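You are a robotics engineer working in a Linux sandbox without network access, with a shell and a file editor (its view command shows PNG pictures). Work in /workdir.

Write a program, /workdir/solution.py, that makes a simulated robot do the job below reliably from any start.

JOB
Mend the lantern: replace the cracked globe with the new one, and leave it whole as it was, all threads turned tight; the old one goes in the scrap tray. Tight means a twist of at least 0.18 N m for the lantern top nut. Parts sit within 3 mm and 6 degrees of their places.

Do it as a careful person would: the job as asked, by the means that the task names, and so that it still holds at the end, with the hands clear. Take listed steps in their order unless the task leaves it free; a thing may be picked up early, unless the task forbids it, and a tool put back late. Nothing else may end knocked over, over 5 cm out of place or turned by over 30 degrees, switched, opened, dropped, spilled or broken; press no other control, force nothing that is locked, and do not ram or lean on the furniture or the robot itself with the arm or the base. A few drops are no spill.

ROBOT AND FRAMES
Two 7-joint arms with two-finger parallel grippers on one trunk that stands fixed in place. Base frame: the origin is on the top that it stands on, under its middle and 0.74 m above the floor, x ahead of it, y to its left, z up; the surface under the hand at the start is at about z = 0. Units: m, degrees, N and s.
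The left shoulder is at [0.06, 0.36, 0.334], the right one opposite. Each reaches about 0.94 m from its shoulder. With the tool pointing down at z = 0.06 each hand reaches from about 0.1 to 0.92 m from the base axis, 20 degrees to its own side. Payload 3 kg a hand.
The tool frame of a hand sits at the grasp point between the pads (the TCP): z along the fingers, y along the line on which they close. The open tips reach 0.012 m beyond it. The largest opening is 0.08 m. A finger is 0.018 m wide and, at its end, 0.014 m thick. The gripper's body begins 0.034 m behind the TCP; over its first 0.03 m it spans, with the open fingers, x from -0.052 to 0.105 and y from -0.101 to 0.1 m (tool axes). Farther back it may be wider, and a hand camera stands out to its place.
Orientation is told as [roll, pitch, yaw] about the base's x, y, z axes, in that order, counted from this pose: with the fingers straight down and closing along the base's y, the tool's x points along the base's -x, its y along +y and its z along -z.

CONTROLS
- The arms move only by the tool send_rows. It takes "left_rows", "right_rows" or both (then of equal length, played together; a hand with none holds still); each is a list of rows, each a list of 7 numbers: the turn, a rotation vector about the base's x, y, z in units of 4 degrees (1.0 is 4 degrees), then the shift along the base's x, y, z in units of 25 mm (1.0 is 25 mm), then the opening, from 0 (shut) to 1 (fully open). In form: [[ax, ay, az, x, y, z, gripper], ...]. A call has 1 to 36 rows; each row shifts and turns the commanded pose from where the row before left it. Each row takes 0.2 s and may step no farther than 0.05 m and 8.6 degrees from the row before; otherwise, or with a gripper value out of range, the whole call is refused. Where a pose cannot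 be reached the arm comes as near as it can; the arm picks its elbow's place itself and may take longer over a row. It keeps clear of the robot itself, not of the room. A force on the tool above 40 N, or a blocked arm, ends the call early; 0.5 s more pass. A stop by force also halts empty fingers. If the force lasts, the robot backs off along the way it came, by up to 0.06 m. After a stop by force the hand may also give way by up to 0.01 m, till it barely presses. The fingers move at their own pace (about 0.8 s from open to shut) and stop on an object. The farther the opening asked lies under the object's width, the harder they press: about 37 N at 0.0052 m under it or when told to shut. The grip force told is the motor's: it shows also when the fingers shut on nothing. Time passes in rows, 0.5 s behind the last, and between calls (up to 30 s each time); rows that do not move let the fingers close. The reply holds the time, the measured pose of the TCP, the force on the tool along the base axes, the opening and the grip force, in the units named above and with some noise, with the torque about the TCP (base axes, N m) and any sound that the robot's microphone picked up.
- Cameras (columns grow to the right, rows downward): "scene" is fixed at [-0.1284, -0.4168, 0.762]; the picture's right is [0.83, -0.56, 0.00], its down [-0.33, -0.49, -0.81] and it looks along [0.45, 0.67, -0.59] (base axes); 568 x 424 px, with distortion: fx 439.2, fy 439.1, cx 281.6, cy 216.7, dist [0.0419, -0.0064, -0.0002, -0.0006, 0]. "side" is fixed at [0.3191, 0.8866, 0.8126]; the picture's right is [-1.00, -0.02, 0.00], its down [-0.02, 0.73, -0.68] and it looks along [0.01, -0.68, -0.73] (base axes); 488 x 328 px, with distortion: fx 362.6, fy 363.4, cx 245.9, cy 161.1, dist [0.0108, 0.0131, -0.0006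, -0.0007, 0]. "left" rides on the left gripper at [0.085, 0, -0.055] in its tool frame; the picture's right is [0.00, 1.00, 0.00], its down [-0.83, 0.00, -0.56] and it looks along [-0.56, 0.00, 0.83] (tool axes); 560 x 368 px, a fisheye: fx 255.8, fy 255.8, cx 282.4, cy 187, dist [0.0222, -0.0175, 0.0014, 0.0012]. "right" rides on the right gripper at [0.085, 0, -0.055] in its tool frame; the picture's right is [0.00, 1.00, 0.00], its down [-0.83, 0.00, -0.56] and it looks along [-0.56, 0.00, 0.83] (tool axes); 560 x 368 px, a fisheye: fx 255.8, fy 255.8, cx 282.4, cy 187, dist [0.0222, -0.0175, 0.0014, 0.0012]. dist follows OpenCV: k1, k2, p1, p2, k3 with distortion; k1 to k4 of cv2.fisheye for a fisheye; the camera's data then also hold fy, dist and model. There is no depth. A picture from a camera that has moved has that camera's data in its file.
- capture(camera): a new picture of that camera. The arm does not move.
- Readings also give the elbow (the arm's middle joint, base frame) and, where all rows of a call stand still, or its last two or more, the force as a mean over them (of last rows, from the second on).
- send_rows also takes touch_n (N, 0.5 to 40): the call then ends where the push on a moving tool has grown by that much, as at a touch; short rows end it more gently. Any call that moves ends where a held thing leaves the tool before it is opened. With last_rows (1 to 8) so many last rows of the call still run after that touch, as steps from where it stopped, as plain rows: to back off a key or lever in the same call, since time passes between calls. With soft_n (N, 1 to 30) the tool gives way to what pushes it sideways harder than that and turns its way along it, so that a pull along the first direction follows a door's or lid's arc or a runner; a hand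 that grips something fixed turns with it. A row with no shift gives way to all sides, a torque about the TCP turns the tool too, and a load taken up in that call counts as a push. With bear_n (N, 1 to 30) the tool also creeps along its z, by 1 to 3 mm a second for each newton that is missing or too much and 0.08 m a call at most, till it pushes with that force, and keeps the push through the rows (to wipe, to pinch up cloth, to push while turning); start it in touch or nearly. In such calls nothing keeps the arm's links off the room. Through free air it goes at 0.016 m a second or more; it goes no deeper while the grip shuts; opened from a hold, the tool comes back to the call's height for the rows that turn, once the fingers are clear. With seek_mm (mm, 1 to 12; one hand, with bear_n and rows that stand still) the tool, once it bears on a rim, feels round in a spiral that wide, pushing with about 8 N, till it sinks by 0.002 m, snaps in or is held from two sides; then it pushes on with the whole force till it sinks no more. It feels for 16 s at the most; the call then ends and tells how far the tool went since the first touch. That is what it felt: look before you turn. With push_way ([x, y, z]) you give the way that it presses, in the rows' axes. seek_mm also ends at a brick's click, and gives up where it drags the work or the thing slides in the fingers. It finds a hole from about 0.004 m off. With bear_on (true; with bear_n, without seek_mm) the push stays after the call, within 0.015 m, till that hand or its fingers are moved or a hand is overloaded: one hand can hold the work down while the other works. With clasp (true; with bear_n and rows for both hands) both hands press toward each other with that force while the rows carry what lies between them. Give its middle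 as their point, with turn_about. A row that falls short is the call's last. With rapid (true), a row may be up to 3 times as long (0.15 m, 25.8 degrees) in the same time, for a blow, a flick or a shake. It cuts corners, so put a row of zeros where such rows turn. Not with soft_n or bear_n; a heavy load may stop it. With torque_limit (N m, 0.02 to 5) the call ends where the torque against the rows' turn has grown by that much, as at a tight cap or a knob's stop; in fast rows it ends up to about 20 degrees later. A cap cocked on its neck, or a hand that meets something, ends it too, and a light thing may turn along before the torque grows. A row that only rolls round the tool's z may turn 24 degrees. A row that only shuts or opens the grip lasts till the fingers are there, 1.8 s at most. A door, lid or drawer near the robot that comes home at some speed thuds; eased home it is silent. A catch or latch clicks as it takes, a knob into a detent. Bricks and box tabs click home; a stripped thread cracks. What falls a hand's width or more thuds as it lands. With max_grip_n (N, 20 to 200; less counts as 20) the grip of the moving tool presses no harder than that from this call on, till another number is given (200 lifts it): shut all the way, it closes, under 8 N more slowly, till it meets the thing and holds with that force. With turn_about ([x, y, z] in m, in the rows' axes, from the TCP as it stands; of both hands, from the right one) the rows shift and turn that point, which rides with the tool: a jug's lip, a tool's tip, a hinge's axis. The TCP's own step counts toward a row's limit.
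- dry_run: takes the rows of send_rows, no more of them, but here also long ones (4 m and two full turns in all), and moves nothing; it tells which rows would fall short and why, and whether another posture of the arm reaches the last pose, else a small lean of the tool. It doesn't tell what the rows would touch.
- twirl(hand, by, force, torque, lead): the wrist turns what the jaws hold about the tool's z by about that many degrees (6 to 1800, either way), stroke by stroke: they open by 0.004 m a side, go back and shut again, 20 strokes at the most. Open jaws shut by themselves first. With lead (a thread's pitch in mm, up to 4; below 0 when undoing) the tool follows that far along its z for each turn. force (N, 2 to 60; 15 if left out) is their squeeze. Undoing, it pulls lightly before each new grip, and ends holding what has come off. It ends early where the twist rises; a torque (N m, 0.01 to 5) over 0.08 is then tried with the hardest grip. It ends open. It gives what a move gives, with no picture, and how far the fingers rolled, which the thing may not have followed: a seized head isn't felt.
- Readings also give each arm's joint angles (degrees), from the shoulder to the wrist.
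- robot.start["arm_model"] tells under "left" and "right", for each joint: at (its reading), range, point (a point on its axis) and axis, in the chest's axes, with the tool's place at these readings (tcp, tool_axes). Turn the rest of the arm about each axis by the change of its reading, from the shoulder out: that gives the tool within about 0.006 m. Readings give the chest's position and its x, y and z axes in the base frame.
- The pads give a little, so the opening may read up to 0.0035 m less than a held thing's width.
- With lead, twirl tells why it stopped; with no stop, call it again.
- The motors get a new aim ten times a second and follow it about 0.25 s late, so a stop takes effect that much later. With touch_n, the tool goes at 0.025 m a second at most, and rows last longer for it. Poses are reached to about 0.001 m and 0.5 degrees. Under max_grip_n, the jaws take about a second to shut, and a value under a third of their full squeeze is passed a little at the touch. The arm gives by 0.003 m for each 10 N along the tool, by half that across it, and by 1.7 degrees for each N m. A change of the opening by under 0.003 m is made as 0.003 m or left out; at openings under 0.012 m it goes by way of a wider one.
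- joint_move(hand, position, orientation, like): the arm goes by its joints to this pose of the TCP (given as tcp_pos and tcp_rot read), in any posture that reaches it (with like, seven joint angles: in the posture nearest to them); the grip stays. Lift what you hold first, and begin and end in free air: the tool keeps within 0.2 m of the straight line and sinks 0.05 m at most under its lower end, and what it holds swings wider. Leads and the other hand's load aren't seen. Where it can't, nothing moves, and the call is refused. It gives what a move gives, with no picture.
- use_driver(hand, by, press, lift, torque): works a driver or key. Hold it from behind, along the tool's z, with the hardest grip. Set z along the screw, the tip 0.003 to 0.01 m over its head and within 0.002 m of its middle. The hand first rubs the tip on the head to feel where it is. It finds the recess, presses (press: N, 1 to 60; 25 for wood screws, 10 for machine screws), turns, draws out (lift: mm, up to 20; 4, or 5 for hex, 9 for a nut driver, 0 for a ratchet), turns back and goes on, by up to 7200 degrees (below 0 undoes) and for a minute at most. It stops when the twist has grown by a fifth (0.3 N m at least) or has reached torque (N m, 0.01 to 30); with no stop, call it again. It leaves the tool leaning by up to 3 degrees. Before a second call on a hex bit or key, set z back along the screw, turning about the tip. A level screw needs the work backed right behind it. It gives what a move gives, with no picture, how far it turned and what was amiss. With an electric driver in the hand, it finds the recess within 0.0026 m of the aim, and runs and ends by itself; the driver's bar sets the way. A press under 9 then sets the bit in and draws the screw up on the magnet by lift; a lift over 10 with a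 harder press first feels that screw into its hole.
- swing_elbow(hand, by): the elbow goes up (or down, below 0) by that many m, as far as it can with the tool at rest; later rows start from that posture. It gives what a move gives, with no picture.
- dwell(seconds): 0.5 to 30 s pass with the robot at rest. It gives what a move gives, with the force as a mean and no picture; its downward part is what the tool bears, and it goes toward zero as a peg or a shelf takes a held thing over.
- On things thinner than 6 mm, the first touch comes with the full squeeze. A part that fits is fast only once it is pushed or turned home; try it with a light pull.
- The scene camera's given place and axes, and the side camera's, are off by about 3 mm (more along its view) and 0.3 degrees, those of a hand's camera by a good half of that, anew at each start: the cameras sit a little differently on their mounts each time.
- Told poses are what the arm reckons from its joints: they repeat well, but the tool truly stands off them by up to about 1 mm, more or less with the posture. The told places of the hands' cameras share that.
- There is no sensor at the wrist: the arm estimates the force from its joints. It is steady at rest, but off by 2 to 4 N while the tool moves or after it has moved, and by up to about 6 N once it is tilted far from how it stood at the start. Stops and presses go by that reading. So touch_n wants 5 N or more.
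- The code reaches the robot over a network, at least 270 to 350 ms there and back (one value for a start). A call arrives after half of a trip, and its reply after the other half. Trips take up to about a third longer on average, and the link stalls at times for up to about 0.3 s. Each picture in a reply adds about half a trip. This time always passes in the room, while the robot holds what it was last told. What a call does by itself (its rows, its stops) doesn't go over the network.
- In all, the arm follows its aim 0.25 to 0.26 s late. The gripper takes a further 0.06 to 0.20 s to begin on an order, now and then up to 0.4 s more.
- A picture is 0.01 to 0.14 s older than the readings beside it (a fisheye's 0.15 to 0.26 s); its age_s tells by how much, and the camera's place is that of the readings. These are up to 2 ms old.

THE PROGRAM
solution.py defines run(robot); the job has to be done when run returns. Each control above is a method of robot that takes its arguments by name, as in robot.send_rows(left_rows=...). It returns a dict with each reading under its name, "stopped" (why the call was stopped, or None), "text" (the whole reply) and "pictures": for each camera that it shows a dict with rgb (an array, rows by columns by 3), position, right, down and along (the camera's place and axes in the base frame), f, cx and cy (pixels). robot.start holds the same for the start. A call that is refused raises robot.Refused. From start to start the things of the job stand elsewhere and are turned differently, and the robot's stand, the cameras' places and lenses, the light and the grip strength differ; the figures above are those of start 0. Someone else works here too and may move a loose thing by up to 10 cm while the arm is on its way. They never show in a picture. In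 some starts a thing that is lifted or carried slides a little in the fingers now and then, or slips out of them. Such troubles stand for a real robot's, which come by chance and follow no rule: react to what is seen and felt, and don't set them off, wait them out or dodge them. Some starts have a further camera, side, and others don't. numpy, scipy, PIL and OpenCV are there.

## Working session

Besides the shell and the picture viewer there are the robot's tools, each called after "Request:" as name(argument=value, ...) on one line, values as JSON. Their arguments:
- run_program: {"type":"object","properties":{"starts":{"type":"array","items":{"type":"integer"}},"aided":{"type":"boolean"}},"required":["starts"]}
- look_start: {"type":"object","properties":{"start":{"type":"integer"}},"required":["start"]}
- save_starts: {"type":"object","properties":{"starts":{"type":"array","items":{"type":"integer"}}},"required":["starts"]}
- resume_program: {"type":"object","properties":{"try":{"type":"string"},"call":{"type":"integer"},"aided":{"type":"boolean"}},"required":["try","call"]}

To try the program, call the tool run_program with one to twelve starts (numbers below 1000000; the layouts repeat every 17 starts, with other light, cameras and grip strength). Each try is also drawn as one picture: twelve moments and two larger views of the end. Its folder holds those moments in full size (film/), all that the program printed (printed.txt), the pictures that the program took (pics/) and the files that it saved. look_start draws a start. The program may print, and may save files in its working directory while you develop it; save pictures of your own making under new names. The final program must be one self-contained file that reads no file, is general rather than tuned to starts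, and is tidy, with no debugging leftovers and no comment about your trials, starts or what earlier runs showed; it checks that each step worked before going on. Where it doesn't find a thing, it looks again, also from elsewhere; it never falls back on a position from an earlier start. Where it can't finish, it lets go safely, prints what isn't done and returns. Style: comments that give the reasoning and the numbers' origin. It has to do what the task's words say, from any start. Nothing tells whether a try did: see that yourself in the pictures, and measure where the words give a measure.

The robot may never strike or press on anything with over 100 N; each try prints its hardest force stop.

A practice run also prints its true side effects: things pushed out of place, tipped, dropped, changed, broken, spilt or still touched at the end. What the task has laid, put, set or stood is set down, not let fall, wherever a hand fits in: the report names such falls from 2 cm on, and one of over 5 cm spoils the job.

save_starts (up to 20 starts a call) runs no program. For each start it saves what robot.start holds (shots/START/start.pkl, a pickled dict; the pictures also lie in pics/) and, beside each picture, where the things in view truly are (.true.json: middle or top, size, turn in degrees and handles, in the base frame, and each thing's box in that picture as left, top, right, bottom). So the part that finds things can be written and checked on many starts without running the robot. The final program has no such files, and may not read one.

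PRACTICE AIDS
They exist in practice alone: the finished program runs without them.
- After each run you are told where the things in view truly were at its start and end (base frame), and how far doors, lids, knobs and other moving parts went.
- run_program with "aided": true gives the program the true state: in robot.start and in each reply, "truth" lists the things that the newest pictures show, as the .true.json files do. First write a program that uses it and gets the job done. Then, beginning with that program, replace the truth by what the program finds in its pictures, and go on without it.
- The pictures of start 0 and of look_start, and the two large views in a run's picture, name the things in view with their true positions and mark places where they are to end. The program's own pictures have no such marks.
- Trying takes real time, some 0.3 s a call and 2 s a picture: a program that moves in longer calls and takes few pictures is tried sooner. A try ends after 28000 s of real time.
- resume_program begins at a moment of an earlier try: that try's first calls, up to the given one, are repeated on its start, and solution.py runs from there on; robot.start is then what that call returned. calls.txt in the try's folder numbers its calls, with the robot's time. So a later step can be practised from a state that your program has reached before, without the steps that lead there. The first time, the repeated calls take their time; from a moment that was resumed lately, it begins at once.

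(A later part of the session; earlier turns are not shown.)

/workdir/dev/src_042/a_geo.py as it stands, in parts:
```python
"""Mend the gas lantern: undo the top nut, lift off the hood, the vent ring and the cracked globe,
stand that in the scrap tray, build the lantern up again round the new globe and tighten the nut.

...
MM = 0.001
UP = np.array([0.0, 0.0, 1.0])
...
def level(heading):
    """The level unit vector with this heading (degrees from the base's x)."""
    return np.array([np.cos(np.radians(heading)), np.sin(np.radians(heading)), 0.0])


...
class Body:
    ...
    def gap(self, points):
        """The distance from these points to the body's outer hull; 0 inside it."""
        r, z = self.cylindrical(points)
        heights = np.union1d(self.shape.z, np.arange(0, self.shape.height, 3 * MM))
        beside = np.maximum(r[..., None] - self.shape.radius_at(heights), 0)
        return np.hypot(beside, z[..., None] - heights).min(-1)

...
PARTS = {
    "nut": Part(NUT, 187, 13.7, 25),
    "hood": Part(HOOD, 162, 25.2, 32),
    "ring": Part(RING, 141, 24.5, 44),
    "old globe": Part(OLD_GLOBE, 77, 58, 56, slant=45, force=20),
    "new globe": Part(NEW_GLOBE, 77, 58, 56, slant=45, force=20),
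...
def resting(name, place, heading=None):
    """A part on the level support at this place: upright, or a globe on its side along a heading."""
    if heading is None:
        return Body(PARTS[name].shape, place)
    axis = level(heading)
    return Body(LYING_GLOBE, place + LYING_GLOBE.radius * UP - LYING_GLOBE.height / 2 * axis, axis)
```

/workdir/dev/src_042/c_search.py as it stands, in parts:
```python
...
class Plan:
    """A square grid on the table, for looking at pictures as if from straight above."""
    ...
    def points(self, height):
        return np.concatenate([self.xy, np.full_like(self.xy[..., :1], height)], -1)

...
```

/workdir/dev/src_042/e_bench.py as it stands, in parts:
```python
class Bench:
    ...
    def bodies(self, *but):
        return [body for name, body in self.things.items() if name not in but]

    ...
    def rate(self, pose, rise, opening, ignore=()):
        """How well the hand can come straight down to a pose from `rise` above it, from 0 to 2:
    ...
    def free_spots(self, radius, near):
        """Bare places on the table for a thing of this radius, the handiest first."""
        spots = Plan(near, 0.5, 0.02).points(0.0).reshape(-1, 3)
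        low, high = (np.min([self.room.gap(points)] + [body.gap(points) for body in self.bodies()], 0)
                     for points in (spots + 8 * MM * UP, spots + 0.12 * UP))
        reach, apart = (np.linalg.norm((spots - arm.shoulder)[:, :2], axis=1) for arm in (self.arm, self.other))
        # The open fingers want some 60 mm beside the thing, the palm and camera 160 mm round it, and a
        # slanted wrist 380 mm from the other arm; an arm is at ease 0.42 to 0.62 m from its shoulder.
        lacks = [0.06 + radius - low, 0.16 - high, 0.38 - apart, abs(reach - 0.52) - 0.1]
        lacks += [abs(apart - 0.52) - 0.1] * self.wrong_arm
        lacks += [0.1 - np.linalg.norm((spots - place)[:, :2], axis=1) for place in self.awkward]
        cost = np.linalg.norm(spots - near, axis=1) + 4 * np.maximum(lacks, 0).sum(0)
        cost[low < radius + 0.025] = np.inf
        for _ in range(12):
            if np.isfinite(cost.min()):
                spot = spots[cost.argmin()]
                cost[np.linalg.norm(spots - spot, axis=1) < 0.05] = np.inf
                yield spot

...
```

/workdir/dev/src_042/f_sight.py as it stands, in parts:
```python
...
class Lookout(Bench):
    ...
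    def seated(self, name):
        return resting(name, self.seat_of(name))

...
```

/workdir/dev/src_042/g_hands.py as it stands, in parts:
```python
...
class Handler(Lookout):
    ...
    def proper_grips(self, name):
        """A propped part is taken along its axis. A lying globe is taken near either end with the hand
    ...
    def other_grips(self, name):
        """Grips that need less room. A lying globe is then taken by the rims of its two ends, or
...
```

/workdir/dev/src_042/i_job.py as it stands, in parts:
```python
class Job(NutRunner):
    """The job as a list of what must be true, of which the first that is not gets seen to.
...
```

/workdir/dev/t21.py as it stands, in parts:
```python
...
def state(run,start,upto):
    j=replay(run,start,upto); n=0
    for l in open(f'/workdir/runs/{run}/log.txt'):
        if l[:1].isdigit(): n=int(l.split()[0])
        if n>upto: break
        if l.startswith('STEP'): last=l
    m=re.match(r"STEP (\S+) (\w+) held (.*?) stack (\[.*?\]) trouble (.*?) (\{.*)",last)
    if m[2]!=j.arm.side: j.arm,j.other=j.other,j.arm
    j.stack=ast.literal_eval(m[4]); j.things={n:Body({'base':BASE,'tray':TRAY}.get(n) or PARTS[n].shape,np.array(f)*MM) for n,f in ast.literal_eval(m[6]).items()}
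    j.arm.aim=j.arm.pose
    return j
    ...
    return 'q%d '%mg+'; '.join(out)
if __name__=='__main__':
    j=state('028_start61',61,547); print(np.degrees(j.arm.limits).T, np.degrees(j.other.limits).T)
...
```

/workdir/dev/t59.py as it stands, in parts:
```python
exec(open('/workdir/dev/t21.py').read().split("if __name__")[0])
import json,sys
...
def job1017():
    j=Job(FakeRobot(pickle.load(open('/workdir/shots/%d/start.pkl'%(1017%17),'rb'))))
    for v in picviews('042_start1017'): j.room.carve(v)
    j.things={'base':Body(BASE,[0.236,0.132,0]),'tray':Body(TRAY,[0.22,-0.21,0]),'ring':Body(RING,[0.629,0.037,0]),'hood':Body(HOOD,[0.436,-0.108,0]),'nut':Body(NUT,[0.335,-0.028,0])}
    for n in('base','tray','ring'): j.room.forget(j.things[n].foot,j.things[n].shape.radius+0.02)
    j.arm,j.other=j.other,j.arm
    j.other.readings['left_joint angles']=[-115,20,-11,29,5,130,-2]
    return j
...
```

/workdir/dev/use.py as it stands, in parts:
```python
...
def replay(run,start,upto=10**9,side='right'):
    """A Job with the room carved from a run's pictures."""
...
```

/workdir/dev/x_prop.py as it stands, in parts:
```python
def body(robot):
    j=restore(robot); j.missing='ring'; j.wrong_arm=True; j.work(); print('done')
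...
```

View /workdir/dev/a.png

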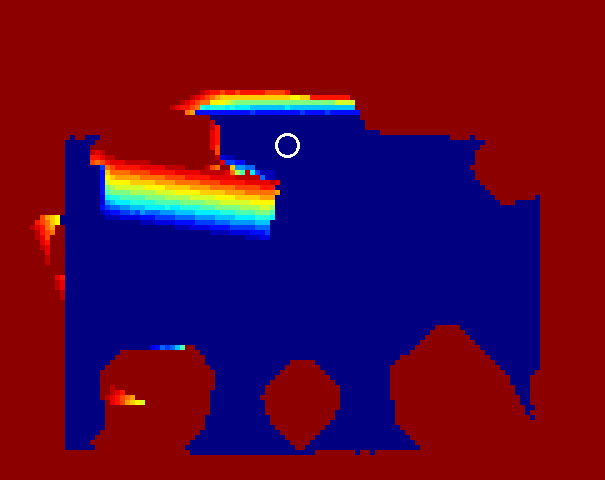

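```bash
cd /workdir && cat > dev/t60.py <<'E'
# how many of the places 7 and 10 cm round each set-aside spot allow no grip with either arm?
exec(open('/workdir/dev/t21.py').read().split("if __name__")[0])
import sys,copy
PARK=[-115,20,-11,29,5,130,-2]
def first_aside(run):
    n=0
    for l in open(f'/workdir/runs/{run}/log.txt'):
        if l[:1].isdigit(): n=int(l.split()[0])
        if l.startswith('STEP put_aside'): return n
def spots_with(j,cost):
    out={}
    for name in('nut','hood','ring'):
        j.stack=[p for p in j.stack if p!=name]; j.things.pop(name,None)
        s=next(cost(j,PARTS[name].shape.radius,j.lantern)); j.things[name]=resting(name,s); out[name]=s
    return out
def level_of(j,name):
    """0 proper grip with this arm, 1 other grip, 2 only the other arm, 3 none"""
    op=min(PARTS[name].width+0.026,0.08)
    def any_(G): return any(j.rate(p,0.05,op,[name])>0 for p in G)
    if any_(j.proper_grips(name)): return 0
    if any_(j.other_grips(name)): return 1
    j.arm,j.other=j.other,j.arm; k=j.other.side+'_joint angles'; old=j.arm.readings[k]; j.arm.readings[k]=PARK
    ok=any_(j.proper_grips(name)) or any_(j.other_grips(name))
    j.arm.readings[k]=old; j.arm,j.other=j.other,j.arm
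    return 2 if ok else 3
def variant(want,weight):
    def f(self,radius,near):
        spots = Plan(near, 0.5, 0.02).points(0.0).reshape(-1, 3)
        low, high = (np.min([self.room.gap(points)] + [body.gap(points) for body in self.bodies()], 0) for points in (spots + 8 * MM * UP, spots + 0.12 * UP))
        reach, apart = (np.linalg.norm((spots - arm.shoulder)[:, :2], axis=1) for arm in (self.arm, self.other))
        lacks = [0.06 + radius - low, 0.16 - high, 0.38 - apart, abs(reach - 0.52) - 0.1, weight*(want-self.room.gap(spots+0.22*UP))]
        cost = np.linalg.norm(spots - near, axis=1) + 4 * np.maximum(lacks, 0).sum(0)
        cost[low < radius + 0.025] = np.inf
        yield spots[cost.argmin()]
    return f
VARS={'now':Job.free_spots,'a':variant(0.2,1),'b':variant(0.2,2)}
def one(run):
    start=int(run.split('start')[1]); n=first_aside(run); out=[]; full=replay(run,start).room
    for key in sys.argv[1:]:
        j=state(run,start,n); j.arm.readings[j.other.side+'_joint angles']=PARK
        S=spots_with(j,VARS[key]); j.room=full; j.things.pop('old globe',None); j.things['new globe']=j.seated('new globe'); j.stack=['new globe']; row=[]
        for name,s in S.items():
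            L=[]
            for d,h in [(d,h) for d,o in((0.07,0),(0.1,15)) for h in range(o,360,30)]:
                p=s+d*level(h); q=(p+8*MM*UP)[None]
                if min([j.room.gap(q)[0]]+[b.gap(q)[0] for b in j.bodies(name)])<PARTS[name].shape.radius+0.005: continue
                j.things[name]=resting(name,p); L.append(level_of(j,name))
            j.things[name]=resting(name,s); row.append((name,s[:2].round(2),np.bincount(L,minlength=4),np.linalg.norm(s-j.lantern)))
        out.append((key,row))
    return run,out
if __name__=='__main__':
    from multiprocessing import Pool
    by={}
    for r in sorted(glob.glob('/workdir/runs/03[467]_start2*/log.txt')): r=r.split('/')[-2]; by[int(r.split('start')[1])%17]=r
    tot={}; far={}
    with Pool(2) as p:
        for run,out in p.imap(one,[by[k] for k in sorted(by)]):
            for key,row in out:
                print(run,key,*['%s %s %s'%r[:3] for r in row],flush=True); tot[key]=tot.get(key,0)+sum(r[2] for r in row); far.setdefault(key,[]).extend(r[3] for r in row)
    print(tot,{k:np.mean(v).round(3) for k,v in far.items()})
E
time timeout 560 python3 dev/t60.py now a b
```

```text
037_start238 now nut [0.48 0.05] [14  4  0  0] hood [ 0.52 -0.07] [21  0  0  0] ring [0.4  0.07] [10  0  0  0]
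037_start238 a nut [ 0.5  -0.01] [17  0  0  0] hood [ 0.48 -0.13] [16  0  0  0] ring [0.42 0.05] [10  1  0  0]
037_start238 b nut [ 0.48 -0.01] [16  0  0  0] hood [ 0.48 -0.13] [17  0  0  0] ring [0.4  0.05] [9 0 0 0]
037_start239 now nut [ 0.46 -0.02] [18  4  0  0] hood [ 0.52 -0.14] [22  0  0  0] ring [0.4  0.16] [ 3 10  4  0]
037_start239 a nut [ 0.5  -0.12] [18  0  0  0] hood [ 0.42 -0.02] [9 4 0 0] ring [ 0.46 -0.22] [17  0  0  0]
037_start239 b nut [ 0.5  -0.12] [18  0  0  0] hood [ 0.42 -0.02] [9 4 0 0] ring [ 0.46 -0.22] [17  0  0  0]
037_start240 now nut [ 0.57 -0.14] [16  6  0  0] hood [ 0.51 -0.26] [21  0  0  0] ring [0.21 0.  ] [1 6 0 2]
037_start240 a nut [ 0.53 -0.22] [16  0  0  0] hood [ 0.47 -0.32] [18  1  0  0] ring [ 0.47 -0.18] [9 0 0 0]
037_start240 b nut [ 0.53 -0.22] [16  0  0  0] hood [ 0.47 -0.32] [18  1  0  0] ring [ 0.47 -0.18] [9 0 0 0]
037_start241 now nut [0.53 0.02] [18  2  0  0] hood [ 0.51 -0.12] [20  0  0  0] ring [0.43 0.02] [7 0 0 0]
037_start241 a nut [0.49 0.  ] [14  4  0  0] hood [ 0.49 -0.12] [18  0  0  0] ring [0.41 0.02] [7 0 0 0]
037_start241 b nut [0.49 0.  ] [14  4  0  0] hood [ 0.49 -0.12] [18  0  0  0] ring [0.41 0.02] [7 0 0 0]
037_start242 now nut [ 0.39 -0.01] [13  4  0  4] hood [ 0.51 -0.13] [15  6  0  0] ring [ 0.47 -0.27] [21  0  0  0]
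037_start242 a nut [ 0.35 -0.01] [9 3 0 1] hood [ 0.49 -0.21] [20  0  0  0] ring [ 0.43 -0.07] [9 3 0 0]
037_start242 b nut [ 0.35 -0.01] [12  1  0  2] hood [ 0.49 -0.21] [22  0  0  0] ring [ 0.23 -0.01] [2 5 1 1]
037_start243 now nut [ 0.59 -0.05] [22  0  0  0] hood [ 0.49 -0.15] [18  4  0  0] ring [ 0.65 -0.17] [18  4  0  0]
037_start243 a nut [ 0.59 -0.05] [19  0  0  0] hood [ 0.49 -0.15] [19  4  0  0] ring [0.53 0.03] [15  0  0  0]
037_start243 b nut [ 0.59 -0.05] [19  0  0  0] hood [ 0.49 -0.15] [19  4  0  0] ring [0.53 0.03] [15  0  0  0]
037_start244 now nut [0.4  0.08] [15  7  0  1] hood [ 0.54 -0.02] [18  3  0  0] ring [ 0.54 -0.18] [21  0  0  0]
037_start244 a nut [0.36 0.06] [12  6  0  0] hood [ 0.54 -0.1 ] [19  0  0  0] ring [ 0.48 -0.22] [16  0  0  0]
037_start244 b nut [0.36 0.06] [12  6  0  0] hood [ 0.54 -0.1 ] [19  0  0  0] ring [ 0.48 -0.22] [16  0  0  0]
036_start228 now nut [ 0.51 -0.13] [17  2  0  0] hood [ 0.49 -0.27] [20  1  0  0] ring [ 0.43 -0.07] [7 2 0 0]
036_start228 a nut [ 0.49 -0.19] [17  0  0  0] hood [ 0.45 -0.09] [9 1 0 0] ring [ 0.45 -0.29] [17  2  0  0]
036_start228 b nut [ 0.49 -0.19] [15  0  0  0] hood [ 0.43 -0.27] [10  2  0  0] ring [ 0.43 -0.15] [8 0 0 0]
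036_start229 now nut [ 0.44 -0.03] [13  6  0  0] hood [ 0.56 -0.09] [22  0  0  0] ring [ 0.36 -0.05] [8 1 0 0]
036_start229 a nut [ 0.44 -0.03] [14  6  0  0] hood [ 0.54 -0.13] [22  0  0  0] ring [ 0.36 -0.05] [8 1 0 0]
036_start229 b nut [ 0.42 -0.03] [13  4  0  1] hood [ 0.52 -0.11] [16  0  0  0] ring [ 0.54 -0.25] [20  0  0  0]
036_start230 now nut [ 0.49 -0.16] [18  1  0  0] hood [ 0.47 -0.3 ] [23  0  0  0] ring [ 0.43 -0.08] [10  3  0  0]
036_start230 a nut [ 0.47 -0.22] [19  0  0  0] hood [ 0.49 -0.36] [23  0  0  0] ring [ 0.45 -0.12] [14  3  0  0]
036_start230 b nut [ 0.47 -0.22] [18  0  0  0] hood [ 0.49 -0.36] [23  0  0  0] ring [ 0.43 -0.16] [13  0  0  0]
036_start231 now nut [ 0.5  -0.03] [16  3  0  0] hood [ 0.48 -0.17] [20  1  0  0] ring [0.44 0.05] [4 5 1 1]
036_start231 a nut [ 0.5  -0.11] [20  0  0  0] hood [ 0.42 -0.17] [11  1  0  0] ring [0.44 0.03] [12  3  0  2]
036_start231 b nut [ 0.48 -0.11] [13  0  0  0] hood [ 0.42 -0.17] [9 1 0 0] ring [ 0.44 -0.05] [10  0  0  0]
036_start232 now nut [ 0.54 -0.09] [17  5  0  1] hood [ 0.48 -0.23] [22  0  0  0] ring [0.42 0.07] [7 0 0 2]
036_start232 a nut [ 0.52 -0.17] [20  0  0  0] hood [ 0.44 -0.23] [13  1  0  0] ring [0.28 0.09] [4 7 1 0]
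036_start232 b nut [ 0.48 -0.17] [19  0  0  0] hood [0.26 0.11] [1 9 0 0] ring [ 0.42 -0.23] [15  3  0  0]
036_start233 now nut [0.33 0.04] [12  3  0  1] hood [ 0.43 -0.02] [16  0  0  0] ring [0.25 0.02] [6 2 0 1]
036_start233 a nut [0.33 0.04] [13  0  0  1] hood [ 0.41 -0.02] [11  0  0  0] ring [0.35 0.14] [11  6  0  0]
036_start233 b nut [0.33 0.04] [13  0  0  1] hood [ 0.41 -0.02] [11  0  0  0] ring [0.35 0.14] [11  6  0  0]
037_start234 now nut [0.34 0.03] [7 5 0 1] hood [ 0.58 -0.15] [16  6  0  0] ring [0.4  0.11] [5 8 0 2]
037_start234 a nut [0.34 0.03] [7 5 0 1] hood [ 0.52 -0.31] [23  0  0  0] ring [ 0.26 -0.01] [2 3 1 0]
037_start234 b nut [0.34 0.03] [7 5 0 1] hood [ 0.52 -0.31] [23  0  0  0] ring [ 0.26 -0.01] [2 3 1 0]
037_start235 now nut [ 0.33 -0.02] [13  1  0  3] hood [ 0.43 -0.1 ] [17  2  0  0] ring [0.23 0.  ] [6 5 1 1]
037_start235 a nut [ 0.31 -0.02] [15  1  1  0] hood [ 0.45 -0.16] [22  0  0  0] ring [0.25 0.02] [8 3 1 0]
037_start235 b nut [ 0.31 -0.02] [15  1  1  0] hood [ 0.45 -0.16] [22  0  0  0] ring [0.25 0.02] [8 3 1 0]
037_start236 now nut [ 0.41 -0.02] [15  5  0  1] hood [ 0.55 -0.16] [21  0  0  0] ring [ 0.51 -0.32] [23  0  0  0]
037_start236 a nut [ 0.39 -0.02] [13  4  1  1] hood [ 0.53 -0.18] [20  0  0  0] ring [ 0.51 -0.34] [23  0  0  0]
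037_start236 b nut [ 0.39 -0.02] [13  4  1  1] hood [ 0.53 -0.2 ] [19  0  0  0] ring [ 0.49 -0.34] [21  0  0  0]
037_start237 now nut [ 0.43 -0.03] [18  3  0  0] hood [ 0.55 -0.17] [21  2  0  0] ring [ 0.29 -0.01] [6 6 1 0]
037_start237 a nut [ 0.41 -0.03] [16  2  0  1] hood [ 0.29 -0.01] [1 5 1 0] ring [ 0.55 -0.23] [24  0  0  0]
037_start237 b nut [ 0.41 -0.03] [16  2  0  1] hood [ 0.29 -0.01] [1 5 1 0] ring [ 0.53 -0.23] [22  0  0  0]
{'now': array([758, 138,   7,  21]), 'a': array([739,  80,   6,   7]), 'b': array([711,  73,   6,   8])} {'now': np.float64(0.269), 'a': np.float64(0.28), 'b': np.float64(0.283)}
real	3m1.587s
user	5m41.745s
sys	0m14.934s
```

```bash
cd /workdir && python3 - <<'E'
s=open('dev/t60.py').read()
s=s.replace("VARS={","""def variant2(want,weight,hi):
    def f(self,radius,near):
        spots = Plan(near, 0.5, 0.02).points(0.0).reshape(-1, 3)
        low, mid, high = (np.min([self.room.gap(points)] + [body.gap(points) for body in self.bodies()], 0) for points in (spots + z * UP for z in (8*MM,0.12,0.22)))
        reach, apart = (np.linalg.norm((spots - arm.shoulder)[:, :2], axis=1) for arm in (self.arm, self.other))
        lacks = [0.06 + radius - low, hi*(0.16 - mid), 0.38 - apart, abs(reach - 0.52) - 0.1, weight*(want-high)]
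        cost = np.linalg.norm(spots - near, axis=1) + 4 * np.maximum(lacks, 0).sum(0)
        cost[low < radius + 0.025] = np.inf
        yield spots[cost.argmin()]
    return f
VARS={'c':variant2(0.2,1,1),'d':variant2(0.21,1,0),'e':variant2(0.21,2,1),""")
open('dev/t60.py','w').write(s)
E
time timeout 570 python3 dev/t60.py c d e
```

```text
037_start238 c nut [ 0.5  -0.01] [17  0  0  0] hood [ 0.48 -0.13] [16  0  0  0] ring [0.44 0.07] [11  2  0  0]
037_start238 d nut [ 0.46 -0.03] [13  0  0  0] hood [ 0.46 -0.13] [14  0  0  0] ring [0.44 0.07] [11  2  0  0]
037_start238 e nut [ 0.48 -0.03] [14  0  0  0] hood [ 0.46 -0.13] [14  0  0  0] ring [0.46 0.07] [15  2  1  0]
037_start239 c nut [ 0.5  -0.12] [18  0  0  0] hood [ 0.44 -0.02] [14  3  0  0] ring [ 0.46 -0.22] [17  0  0  0]
037_start239 d nut [ 0.46 -0.1 ] [16  0  0  0] hood [ 0.46 -0.22] [16  0  0  0] ring [ 0.44 -0.  ] [12  5  0  0]
037_start239 e nut [ 0.5  -0.12] [16  0  0  0] hood [ 0.46 -0.22] [15  0  0  0] ring [ 0.44 -0.04] [17  1  0  0]
037_start240 c nut [ 0.53 -0.22] [16  0  0  0] hood [ 0.47 -0.32] [18  1  0  0] ring [ 0.47 -0.18] [9 0 0 0]
037_start240 d nut [ 0.49 -0.2 ] [13  0  0  0] hood [ 0.47 -0.32] [16  1  0  0] ring [ 0.55 -0.24] [14  0  0  0]
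037_start240 e nut [ 0.53 -0.22] [16  0  0  0] hood [ 0.47 -0.32] [15  1  0  0] ring [ 0.45 -0.22] [5 1 0 0]
037_start241 c nut [ 0.49 -0.06] [17  0  0  0] hood [0.53 0.04] [13  5  0  0] ring [ 0.45 -0.16] [18  0  0  0]
037_start241 d nut [ 0.47 -0.08] [14  0  0  0] hood [0.51 0.02] [17  1  0  0] ring [ 0.43 -0.16] [14  0  0  0]
037_start241 e nut [ 0.49 -0.06] [15  0  0  0] hood [ 0.45 -0.14] [13  0  0  0] ring [0.51 0.04] [16  3  0  0]
037_start242 c nut [ 0.49 -0.21] [19  0  0  0] hood [ 0.39 -0.01] [7 3 0 0] ring [ 0.43 -0.17] [11  0  0  0]
037_start242 d nut [ 0.45 -0.21] [18  0  0  0] hood [ 0.39 -0.01] [5 3 0 0] ring [ 0.43 -0.13] [8 1 0 0]
037_start242 e nut [ 0.45 -0.21] [16  0  0  0] hood [ 0.39 -0.01] [8 3 0 0] ring [ 0.41 -0.27] [10  3  0  0]
037_start243 c nut [ 0.57 -0.07] [23  0  0  0] hood [ 0.47 -0.17] [13  7  0  0] ring [ 0.55 -0.29] [19  2  0  0]
037_start243 d nut [ 0.59 -0.07] [17  0  0  0] hood [ 0.49 -0.15] [14  4  0  0] ring [ 0.51 -0.01] [16  0  0  0]
037_start243 e nut [ 0.57 -0.09] [21  0  0  0] hood [ 0.47 -0.17] [11  7  0  0] ring [ 0.55 -0.29] [19  2  0  0]
037_start244 c nut [ 0.54 -0.1 ] [21  0  0  0] hood [0.4  0.08] [13  4  0  0] ring [ 0.5 -0.2] [18  0  0  0]
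037_start244 d nut [0.42 0.04] [14  3  0  0] hood [ 0.52 -0.1 ] [18  0  0  0] ring [0.38 0.12] [10  7  0  0]
037_start244 e nut [ 0.52 -0.1 ] [19  0  0  0] hood [0.4  0.06] [11  4  0  0] ring [ 0.48 -0.2 ] [14  0  0  0]
036_start228 c nut [ 0.49 -0.19] [17  0  0  0] hood [ 0.45 -0.09] [9 1 0 0] ring [ 0.45 -0.29] [17  2  0  0]
036_start228 d nut [ 0.45 -0.17] [15  0  0  0] hood [ 0.41 -0.05] [3 1 0 0] ring [ 0.47 -0.25] [19  0  0  0]
036_start228 e nut [ 0.49 -0.19] [15  0  0  0] hood [ 0.43 -0.27] [10  2  0  0] ring [ 0.43 -0.15] [8 0 0 0]
036_start229 c nut [ 0.52 -0.11] [18  0  0  0] hood [ 0.44 -0.03] [12  3  0  0] ring [ 0.56 -0.23] [23  0  0  0]
036_start229 d nut [ 0.46 -0.09] [15  0  0  0] hood [ 0.52 -0.19] [16  0  0  0] ring [0.44 0.01] [12  4  0  0]
036_start229 e nut [ 0.54 -0.13] [16  0  0  0] hood [ 0.46 -0.07] [12  1  0  0] ring [ 0.52 -0.23] [18  0  0  0]
036_start230 c nut [ 0.47 -0.22] [19  0  0  0] hood [ 0.49 -0.36] [23  0  0  0] ring [ 0.45 -0.12] [14  3  0  0]
036_start230 d nut [ 0.43 -0.16] [17  0  0  0] hood [ 0.49 -0.26] [21  0  0  0] ring [ 0.39 -0.04] [10  3  0  0]
036_start230 e nut [ 0.47 -0.22] [18  0  0  0] hood [ 0.49 -0.36] [23  0  0  0] ring [ 0.43 -0.16] [13  0  0  0]
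036_start231 c nut [ 0.5  -0.11] [20  0  0  0] hood [ 0.42 -0.17] [11  1  0  0] ring [0.44 0.03] [12  3  0  2]
036_start231 d nut [ 0.46 -0.11] [18  0  0  0] hood [0.44 0.05] [5 2 1 1] ring [ 0.42 -0.17] [12  2  0  0]
036_start231 e nut [ 0.46 -0.11] [16  0  0  0] hood [ 0.4  -0.19] [10  3  0  0] ring [ 0.44 -0.03] [13  1  0  0]
036_start232 c nut [ 0.52 -0.17] [20  0  0  0] hood [ 0.44 -0.23] [13  1  0  0] ring [0.44 0.05] [7 1 0 1]
036_start232 d nut [ 0.46 -0.17] [16  0  0  0] hood [0.44 0.07] [2 1 0 1] ring [ 0.56 -0.15] [20  0  0  0]
036_start232 e nut [ 0.46 -0.19] [14  0  0  0] hood [ 0.58 -0.15] [17  4  0  0] ring [ 0.4  -0.23] [8 6 0 0]
036_start233 c nut [ 0.37 -0.  ] [18  0  0  0] hood [ 0.51 -0.18] [19  0  0  0] ring [ 0.43 -0.08] [9 0 0 0]
036_start233 d nut [ 0.37 -0.02] [16  0  0  0] hood [0.35 0.1 ] [11  4  0  0] ring [ 0.45 -0.14] [19  0  0  0]
036_start233 e nut [ 0.37 -0.02] [16  0  0  0] hood [ 0.49 -0.18] [17  0  0  0] ring [ 0.43 -0.08] [10  0  0  0]
037_start234 c nut [ 0.52 -0.31] [20  0  0  0] hood [0.38 0.05] [8 6 0 0] ring [ 0.54 -0.21] [16  0  0  0]
037_start234 d nut [0.4  0.03] [8 4 0 2] hood [ 0.52 -0.27] [19  0  0  0] ring [0.36 0.09] [8 7 0 1]
037_start234 e nut [ 0.52 -0.31] [17  0  0  0] hood [ 0.46 -0.41] [19  2  0  0] ring [ 0.54 -0.21] [16  0  0  0]
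037_start235 c nut [ 0.35 -0.04] [16  1  0  1] hood [ 0.45 -0.16] [21  0  0  0] ring [ 0.25 -0.02] [8 4 0 0]
037_start235 d nut [ 0.35 -0.06] [15  0  0  0] hood [ 0.43 -0.16] [16  0  0  0] ring [0.27 0.  ] [10  3  0  0]
037_start235 e nut [ 0.43 -0.16] [18  0  0  0] hood [ 0.35 -0.04] [16  0  0  0] ring [ 0.43 -0.26] [15  3  0  0]
037_start236 c nut [ 0.53 -0.18] [22  0  0  0] hood [ 0.43 -0.02] [10  3  0  0] ring [ 0.51 -0.32] [23  0  0  0]
037_start236 d nut [ 0.43 -0.06] [15  1  0  0] hood [ 0.53 -0.2 ] [21  0  0  0] ring [0.43 0.04] [8 7 0 0]
037_start236 e nut [ 0.51 -0.32] [21  0  0  0] hood [ 0.53 -0.2 ] [17  0  0  0] ring [ 0.43 -0.04] [16  1  0  0]
037_start237 c nut [ 0.45 -0.05] [21  0  0  2] hood [ 0.55 -0.23] [22  0  0  0] ring [ 0.25 -0.01] [ 7 11  1  0]
037_start237 d nut [ 0.43 -0.07] [15  0  0  0] hood [ 0.53 -0.25] [21  0  0  0] ring [0.45 0.03] [7 6 0 0]
037_start237 e nut [ 0.53 -0.25] [21  0  0  0] hood [ 0.43 -0.05] [17  0  0  0] ring [ 0.47 -0.31] [15  1  0  0]
{'c': array([803,  67,   1,   6]), 'd': array([700,  72,   1,   5]), 'e': array([762,  51,   1,   0])} {'c': np.float64(0.316), 'd': np.float64(0.277), 'e': np.float64(0.343)}
real	2m31.544s
user	4m43.307s
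sys	0m13.990s
```

```bash
cd /workdir && python3 - <<'E'
def sub(f,a,b,n=1):
    s=open('src/'+f).read(); assert s.count(a)==n,(f,a,s.count(a)); open('src/'+f,'w').write(s.replace(a,b))
sub('e_bench.py','''        low, high = (np.min([self.room.gap(points)] + [body.gap(points) for body in self.bodies()], 0)
                     for points in (spots + 8 * MM * UP, spots + 0.12 * UP))
''','''        low, mid, high = (np.min([self.room.gap(points)] + [body.gap(points) for body in self.bodies()], 0)
                          for points in (spots + height * UP for height in (8 * MM, 0.12, 0.22)))
''')
sub('e_bench.py','''        lacks = [0.06 + radius - low, 0.16 - high, 0.38 - apart, abs(reach - 0.52) - 0.1]
''','''        # Above all the wrist wants 110 mm from anything tall, even after someone has moved the thing by 100 mm.
        lacks = [0.06 + radius - low, 0.16 - mid, 0.38 - apart, abs(reach - 0.52) - 0.1, 2 * (0.21 - high)]
''')
E
dev/build.sh && python3 dev/lint.py && diff dev/final_042.py solution.py; cp solution.py dev/final_043.py; rm -rf dev/src_043; cp -r src dev/src_043
```

```text
1022,1023c1022,1023
<         low, high = (np.min([self.room.gap(points)] + [body.gap(points) for body in self.bodies()], 0)
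<                      for points in (spots + 8 * MM * UP, spots + 0.12 * UP))
---
>         low, mid, high = (np.min([self.room.gap(points)] + [body.gap(points) for body in self.bodies()], 0)
>                           for points in (spots + height * UP for height in (8 * MM, 0.12, 0.22)))
1027c1027,1028
<         lacks = [0.06 + radius - low, 0.16 - high, 0.38 - apart, abs(reach - 0.52) - 0.1]
---
>         # Above all the wrist wants 110 mm from anything tall, even after someone has moved the thing by 100 mm.
>         lacks = [0.06 + radius - low, 0.16 - mid, 0.38 - apart, abs(reach - 0.52) - 0.1, 2 * (0.21 - high)]
```

Request:
run_program(starts=[1023,1024,1025,1026,1027,1028,1029,1030,1031,1032,1033,1034])

```text
start 1023: the program ran to its end; ended at 1107 s after 719 calls; force stops 0; side effects: none; picture: runs/043_start1023/film.png
truly, at the start (base frame, m): gas lantern base middle [0.378, 0.156, 0.099], turned -60.0 degrees; new globe middle [0.214, 0.275, 0.035], turned -71.0 degrees; vent ring middle [0.378, 0.156, 0.152], turned -60.0 degrees; lantern hood middle [0.378, 0.156, 0.174], turned -60.0 degrees; lantern top nut middle [0.378, 0.156, 0.193], turned -60.0 degrees; cracked globe middle [0.378, 0.156, 0.112], turned -60.0 degrees; scrap tray top [0.27, -0.06, 0.004], turned -90.0 degrees; scrap tray middle [0.27, -0.06, 0.015], turned -90.0 degrees; leaflet middle [0.595, 0.45, 0.133], turned -95.0 degrees
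truly, at the end (base frame, m): gas lantern base middle [0.383, 0.153, 0.099], turned -66.0 degrees; new globe middle [0.384, 0.153, 0.112], turned -112.0 degrees; vent ring middle [0.384, 0.153, 0.151], turned 112.0 degrees; lantern hood middle [0.383, 0.153, 0.174], turned -67.0 degrees; lantern top nut middle [0.383, 0.153, 0.193], turned -128.0 degrees; cracked globe middle [0.271, -0.067, 0.039], turned -168.0 degrees; scrap tray top [0.27, -0.06, 0.004], turned -90.0 degrees; scrap tray middle [0.27, -0.06, 0.015], turned -90.0 degrees; leaflet middle [0.595, 0.45, 0.133], turned -95.0 degrees
The nut is tight: it stood a twist of 0.50 and then of 0.28 N m.
Done: the lantern is whole with the new globe, and the old globe is in the tray.

start 1024: the program ran to its end; ended at 1293 s after 824 calls; force stops 0; side effects: none; picture: runs/043_start1024/film.png
truly, at the start (base frame, m): gas lantern base middle [0.275, 0.11, 0.099], turned -62.0 degrees; new globe middle [0.218, 0.18, 0.035], turned -88.0 degrees; vent ring middle [0.275, 0.11, 0.152], turned -62.0 degrees; lantern hood middle [0.275, 0.11, 0.174], turned -62.0 degrees; lantern top nut middle [0.275, 0.11, 0.193], turned -62.0 degrees; cracked globe middle [0.275, 0.11, 0.112], turned -62.0 degrees; scrap tray top [0.27, -0.16, 0.004], turned -90.0 degrees; leaflet middle [0.562, 0.245, 0.133], turned -77.0 degrees
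truly, at the end (base frame, m): gas lantern base middle [0.28, 0.125, 0.099], turned -65.0 degrees; new globe middle [0.279, 0.125, 0.112], turned -125.0 degrees; lantern hood middle [0.28, 0.125, 0.174], turned -35.0 degrees; lantern top nut middle [0.28, 0.125, 0.193], turned -42.0 degrees; cracked globe middle [0.271, -0.161, 0.039], turned -19.0 degrees; scrap tray top [0.27, -0.16, 0.004], turned -90.0 degrees; leaflet middle [0.562, 0.245, 0.133], turned -77.0 degrees; scrap tray middle [0.27, -0.16, 0.015], turned -90.0 degrees
The nut is tight: it stood a twist of 0.32 and then of 0.28 N m.
Done: the lantern is whole with the new globe, and the old globe is in the tray.

start 1025: the program ran to its end; ended at 1121 s after 733 calls; force stops 0; side effects: none; picture: runs/043_start1025/film.png
truly, at the start (base frame, m): gas lantern base middle [0.548, 0.17, 0.099], turned 25.0 degrees; new globe middle [0.406, 0.009, 0.035], turned 64.0 degrees; lantern hood middle [0.548, 0.17, 0.174], turned 25.0 degrees; lantern top nut middle [0.548, 0.17, 0.193], turned 25.0 degrees; cracked globe middle [0.548, 0.17, 0.112], turned 25.0 degrees; scrap tray top [0.38, 0.31, 0.004], turned 90.0 degrees; scrap tray middle [0.38, 0.31, 0.015], turned 90.0 degrees
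truly, at the end (base frame, m): gas lantern base middle [0.541, 0.172, 0.099], turned 17.0 degrees; new globe middle [0.541, 0.172, 0.112], turned 56.0 degrees; lantern hood middle [0.541, 0.172, 0.174], turned 21.0 degrees; lantern top nut middle [0.541, 0.172, 0.193], turned 176.0 degrees; cracked globe middle [0.38, 0.297, 0.039], turned 58.0 degrees; scrap tray top [0.38, 0.31, 0.004], turned 90.0 degrees; scrap tray middle [0.38, 0.31, 0.015], turned 90.0 degrees
The nut is tight: it stood a twist of 0.36 and then of 0.29 N m.
Done: the lantern is whole with the new globe, and the old globe is in the tray.

start 1026: the program ran to its end; ended at 1075 s after 683 calls; force stops 0; side effects: none; picture: runs/043_start1026/film.png
truly, at the start (base frame, m): gas lantern base middle [0.197, 0.097, 0.099], turned -111.0 degrees; new globe middle [0.283, 0.17, 0.035], turned -72.0 degrees; lantern hood middle [0.197, 0.097, 0.174], turned -111.0 degrees; lantern top nut middle [0.197, 0.097, 0.193], turned -111.0 degrees; cracked globe middle [0.197, 0.097, 0.112], turned -111.0 degrees; scrap tray top [0.32, -0.11, 0.004], turned -90.0 degrees; leaflet middle [0.61, 0.366, 0.133], turned -100.0 degrees
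truly, at the end (base frame, m): gas lantern base middle [0.195, 0.098, 0.099], turned -112.0 degrees; new globe middle [0.195, 0.098, 0.112], turned -67.0 degrees; lantern hood middle [0.195, 0.098, 0.174], turned -82.0 degrees; lantern top nut middle [0.195, 0.098, 0.193], turned -55.0 degrees; cracked globe middle [0.319, -0.112, 0.039], turned -123.0 degrees; scrap tray top [0.32, -0.11, 0.004], turned -90.0 degrees; scrap tray middle [0.32, -0.11, 0.015], turned -90.0 degrees
The nut is tight: it stood a twist of 0.27 and then of 0.35 N m.
Done: the lantern is whole with the new globe, and the old globe is in the tray.

start 1027: the program ran to its end; ended at 1245 s after 792 calls; force stops 0; side effects: none; picture: runs/043_start1027/film.png
truly, at the start (base frame, m): gas lantern base middle [0.3, 0.071, 0.099], turned -43.0 degrees; new globe middle [0.272, 0.202, 0.035], turned -60.0 degrees; lantern hood middle [0.3, 0.071, 0.174], turned -43.0 degrees; lantern top nut middle [0.3, 0.071, 0.193], turned -43.0 degrees; cracked globe middle [0.3, 0.071, 0.112], turned -43.0 degrees; scrap tray top [0.27, -0.16, 0.004], turned -90.0 degrees; leaflet middle [0.529, 0.246, 0.133], turned -89.0 degrees; scrap tray middle [0.27, -0.16, 0.015], turned -90.0 degrees
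truly, at the end (base frame, m): gas lantern base middle [0.306, 0.081, 0.099], turned -38.0 degrees; new globe middle [0.306, 0.081, 0.112], turned -16.0 degrees; lantern hood middle [0.305, 0.082, 0.174], turned 128.0 degrees; lantern top nut middle [0.306, 0.081, 0.193], turned -166.0 degrees; cracked globe middle [0.263, -0.193, 0.039], turned -152.0 degrees; scrap tray top [0.27, -0.16, 0.004], turned -90.0 degrees; leaflet middle [0.529, 0.246, 0.133], turned -89.0 degrees; scrap tray middle [0.27, -0.16, 0.015], turned -90.0 degrees
The nut is tight: it stood a twist of 0.31 and then of 0.30 N m.
Trying again: the old globe is not where it was.
Done: the lantern is whole with the new globe, and the old globe is in the tray.

start 1028: the program ran to its end; ended at 1205 s after 771 calls; force stops 0; side effects: none; picture: runs/043_start1028/film.png
truly, at the start (base frame, m): gas lantern base middle [0.269, 0.07, 0.099], turned -158.0 degrees; new globe middle [0.436, 0.154, 0.035], turned -110.0 degrees; vent ring middle [0.269, 0.07, 0.152], turned -158.0 degrees; lantern hood middle [0.269, 0.07, 0.174], turned -158.0 degrees; lantern top nut middle [0.269, 0.07, 0.193], turned -158.0 degrees; cracked globe middle [0.269, 0.07, 0.112], turned -158.0 degrees; scrap tray top [0.32, -0.21, 0.004], turned -90.0 degrees; leaflet middle [0.63, 0.301, 0.133], turned -101.0 degrees; potted parsley middle [0.68, -0.527, 0.121], turned -69.0 degrees
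truly, at the end (base frame, m): gas lantern base middle [0.277, 0.07, 0.099], turned -158.0 degrees; new globe middle [0.277, 0.07, 0.112], turned -145.0 degrees; vent ring middle [0.277, 0.069, 0.151], turned -106.0 degrees; lantern hood middle [0.277, 0.069, 0.174], turned -174.0 degrees; lantern top nut middle [0.277, 0.07, 0.193], turned -132.0 degrees; cracked globe middle [0.319, -0.209, 0.039], turned 169.0 degrees; scrap tray top [0.32, -0.21, 0.004], turned -90.0 degrees; scrap tray middle [0.32, -0.21, 0.015], turned -90.0 degrees
The nut is tight: it stood a twist of 0.25 and then of 0.31 N m.
Done: the lantern is whole with the new globe, and the old globe is in the tray.

start 1029: the program ran to its end; ended at 1229 s after 795 calls; force stops 0; side effects: none; picture: runs/043_start1029/film.png
truly, at the start (base frame, m): gas lantern base middle [0.273, 0.08, 0.099], turned -138.0 degrees; new globe middle [0.383, 0.065, 0.035], turned -108.0 degrees; lantern hood middle [0.273, 0.08, 0.174], turned -138.0 degrees; lantern top nut middle [0.273, 0.08, 0.193], turned -138.0 degrees; cracked globe middle [0.273, 0.08, 0.112], turned -138.0 degrees; scrap tray top [0.255, -0.147, 0.004], turned 62.0 degrees; leaflet middle [0.62, 0.203, 0.133], turned -104.0 degrees
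truly, at the end (base frame, m): gas lantern base middle [0.271, 0.082, 0.099], turned -140.0 degrees; new globe middle [0.272, 0.082, 0.112], turned -85.0 degrees; lantern hood middle [0.271, 0.081, 0.174], turned -140.0 degrees; lantern top nut middle [0.271, 0.082, 0.193], turned 170.0 degrees; cracked globe middle [0.255, -0.149, 0.039], turned 102.0 degrees; scrap tray top [0.255, -0.147, 0.004], turned 62.0 degrees; scrap tray middle [0.255, -0.147, 0.015], turned 62.0 degrees; leaflet middle [0.62, 0.203, 0.133], turned -104.0 degrees
Trying again: the nut is not where it was.
The nut is tight: it stood a twist of 0.27 and then of 0.41 N m.
Done: the lantern is whole with the new globe, and the old globe is in the tray.

start 1030: the program ran to its end; ended at 1169 s after 789 calls; force stops 0; side effects: none; picture: runs/043_start1030/film.png
truly, at the start (base frame, m): gas lantern base middle [0.31, 0.141, 0.099], turned -71.0 degrees; new globe middle [0.245, 0.342, 0.035], turned -81.0 degrees; vent ring middle [0.31, 0.141, 0.152], turned -71.0 degrees; lantern hood middle [0.31, 0.141, 0.174], turned -71.0 degrees; lantern top nut middle [0.31, 0.141, 0.193], turned -71.0 degrees; cracked globe middle [0.31, 0.141, 0.112], turned -71.0 degrees; scrap tray top [0.27, -0.06, 0.004], turned -90.0 degrees; leaflet middle [0.611, 0.326, 0.133], turned -90.0 degrees; potted parsley middle [0.629, -0.378, 0.121], turned -69.0 degrees
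truly, at the end (base frame, m): gas lantern base middle [0.311, 0.16, 0.099], turned -76.0 degrees; new globe middle [0.31, 0.16, 0.112], turned -138.0 degrees; vent ring middle [0.31, 0.16, 0.151], turned -47.0 degrees; lantern hood middle [0.31, 0.16, 0.174], turned -93.0 degrees; lantern top nut middle [0.311, 0.16, 0.193], turned 139.0 degrees; cracked globe middle [0.269, -0.058, 0.039], turned 156.0 degrees; scrap tray top [0.27, -0.06, 0.004], turned -90.0 degrees; scrap tray middle [0.27, -0.06, 0.015], turned -90.0 degrees; leaflet middle [0.611, 0.326, 0.133], turned -90.0 degrees
Trying again: the hood is not where it was.
The nut is tight: it stood a twist of 0.28 and then of 0.31 N m.
Done: the lantern is whole with the new globe, and the old globe is in the tray.

start 1031: the program ran to its end; ended at 1155 s after 766 calls; force stops 0; side effects: none; picture: runs/043_start1031/film.png
truly, at the start (base frame, m): gas lantern base middle [0.376, 0.183, 0.099], turned -49.0 degrees; new globe middle [0.415, 0.283, 0.035], turned -75.0 degrees; lantern hood middle [0.376, 0.183, 0.174], turned -49.0 degrees; lantern top nut middle [0.376, 0.183, 0.193], turned -49.0 degrees; cracked globe middle [0.376, 0.183, 0.112], turned -49.0 degrees; scrap tray top [0.32, -0.06, 0.004], turned -90.0 degrees; scrap tray middle [0.32, -0.06, 0.015], turned -90.0 degrees; leaflet middle [0.623, 0.269, 0.133], turned -85.0 degrees; potted parsley middle [0.68, -0.377, 0.121], turned -69.0 degrees
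truly, at the end (base frame, m): gas lantern base middle [0.378, 0.193, 0.099], turned -63.0 degrees; new globe middle [0.378, 0.193, 0.112], turned -62.0 degrees; lantern hood middle [0.378, 0.193, 0.174], turned -3.0 degrees; lantern top nut middle [0.378, 0.193, 0.193], turned -46.0 degrees; cracked globe middle [0.321, -0.06, 0.039], turned -74.0 degrees; scrap tray top [0.32, -0.06, 0.004], turned -90.0 degrees; leaflet middle [0.623, 0.269, 0.133], turned -85.0 degrees; scrap tray middle [0.32, -0.06, 0.015], turned -90.0 degrees
Trying again: the hand was stopped: out of reach.
Trying again: the hand was stopped: out of reach.
Trying again: the hand was stopped: out of reach.
Trying again: the hand was stopped: out of reach.
Trying again: the hand was stopped: out of reach.
The nut is tight: it stood a twist of 0.34 and then of 0.33 N m.
Done: the lantern is whole with the new globe, and the old globe is in the tray.

start 1032: the program ran to its end; ended at 2121 s after 1480 calls; force stops 2, the hardest at 40 N; side effects: none; picture: runs/043_start1032/film.png
truly, at the start (base frame, m): gas lantern base middle [0.193, 0.136, 0.099], turned -149.0 degrees; new globe middle [0.486, 0.175, 0.028], turned -11.0 degrees; vent ring middle [0.194, 0.136, 0.152], turned -150.0 degrees; lantern hood middle [0.193, 0.136, 0.175], turned -149.0 degrees; lantern top nut middle [0.193, 0.136, 0.193], turned -149.0 degrees; cracked globe middle [0.194, 0.136, 0.112], turned -150.0 degrees; scrap tray top [0.27, -0.16, 0.004], turned -90.0 degrees; leaflet middle [0.605, 0.242, 0.133], turned -81.0 degrees
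truly, at the end (base frame, m): gas lantern base middle [0.206, 0.136, 0.099], turned -136.0 degrees; new globe middle [0.207, 0.136, 0.112], turned 5.0 degrees; vent ring middle [0.207, 0.136, 0.152], turned -20.0 degrees; lantern hood middle [0.206, 0.136, 0.175], turned -140.0 degrees; lantern top nut middle [0.407, -0.004, 0.007], turned -73.0 degrees; cracked globe middle [0.275, -0.16, 0.039], turned -153.0 degrees; scrap tray top [0.27, -0.16, 0.004], turned -90.0 degrees; scrap tray middle [0.27, -0.16, 0.015], turned -90.0 degrees; leaflet middle [0.605, 0.242, 0.133], turned -81.0 degrees
Trying again: the hand was stopped: the force on the tool changed by as much as was asked.
Trying again: the hand was stopped: the force on the tool changed by as much as was asked.
Trying again: the hand was stopped: the force on the tool changed by as much as was asked.
Trying again: the hand was stopped: the force on the tool changed by as much as was asked.
Trying again: the new globe is not where it was.
Trying again: the hand was stopped: the force on the tool changed by as much as was asked.
Trying again: the hand was stopped: the force on the tool passed its limit at 40 N (the readings are from after the stop).
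Trying again: the hand was stopped: the force on the tool changed by as much as was asked.
Trying again: the fingers missed the nut.
Not done, as again and again the hand was stopped: the force on the tool changed by as much as was asked: the nut is not on the lantern; the nut is not tight.

start 1033: the program ran to its end; ended at 1217 s after 812 calls; force stops 0; side effects: none; picture: runs/043_start1033/film.png
truly, at the start (base frame, m): gas lantern base middle [0.202, 0.092, 0.099], turned -93.0 degrees; new globe middle [0.295, 0.15, 0.035], turned -65.0 degrees; vent ring middle [0.202, 0.092, 0.152], turned -93.0 degrees; lantern hood middle [0.202, 0.092, 0.174], turned -93.0 degrees; lantern top nut middle [0.202, 0.092, 0.193], turned -93.0 degrees; cracked globe middle [0.202, 0.092, 0.112], turned -93.0 degrees; scrap tray top [0.352, -0.135, 0.004], turned 110.0 degrees; leaflet middle [0.561, 0.239, 0.133], turned -70.0 degrees
truly, at the end (base frame, m): gas lantern base middle [0.208, 0.112, 0.099], turned -90.0 degrees; new globe middle [0.208, 0.112, 0.112], turned -73.0 degrees; lantern hood middle [0.207, 0.112, 0.174], turned -27.0 degrees; lantern top nut middle [0.208, 0.112, 0.193], turned -149.0 degrees; cracked globe middle [0.352, -0.134, 0.039], turned -109.0 degrees; scrap tray top [0.352, -0.135, 0.004], turned 110.0 degrees; scrap tray middle [0.352, -0.135, 0.015], turned 110.0 degrees; leaflet middle [0.561, 0.239, 0.133], turned -70.0 degrees
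The nut is tight: it stood a twist of 0.30 and then of 0.31 N m.
Done: the lantern is whole with the new globe, and the old globe is in the tray.

start 1034: the program ran to its end; ended at 1305 s after 854 calls; force stops 1, the hardest at 40 N; side effects: none; picture: runs/043_start1034/film.png
truly, at the start (base frame, m): gas lantern base middle [0.236, 0.13, 0.099], turned -114.0 degrees; new globe middle [0.267, 0.216, 0.035], turned -122.0 degrees; vent ring middle [0.236, 0.13, 0.152], turned -114.0 degrees; lantern hood middle [0.236, 0.13, 0.174], turned -114.0 degrees; lantern top nut middle [0.236, 0.13, 0.193], turned -114.0 degrees; cracked globe middle [0.236, 0.13, 0.112], turned -114.0 degrees; scrap tray top [0.22, -0.21, 0.004], turned -90.0 degrees; leaflet middle [0.881, 0.0, 0.133], turned 90.0 degrees; leaflet middle [0.516, 0.277, 0.133], turned -98.0 degrees
truly, at the end (base frame, m): gas lantern base middle [0.245, 0.145, 0.099], turned -113.0 degrees; new globe middle [0.244, 0.146, 0.112], turned -130.0 degrees; lantern hood middle [0.245, 0.146, 0.174], turned -92.0 degrees; lantern top nut middle [0.245, 0.145, 0.193], turned 180.0 degrees; cracked globe middle [0.217, -0.211, 0.039], turned -56.0 degrees; scrap tray top [0.22, -0.21, 0.004], turned -90.0 degrees; leaflet middle [0.516, 0.277, 0.133], turned -98.0 degrees
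Trying again: the hand was stopped: the force on the tool passed its limit at 40 N (the readings are from after the stop).
The nut is tight: it stood a twist of 0.23 and then of 0.32 N m.
Done: the lantern is whole with the new globe, and the old globe is in the tray.
```

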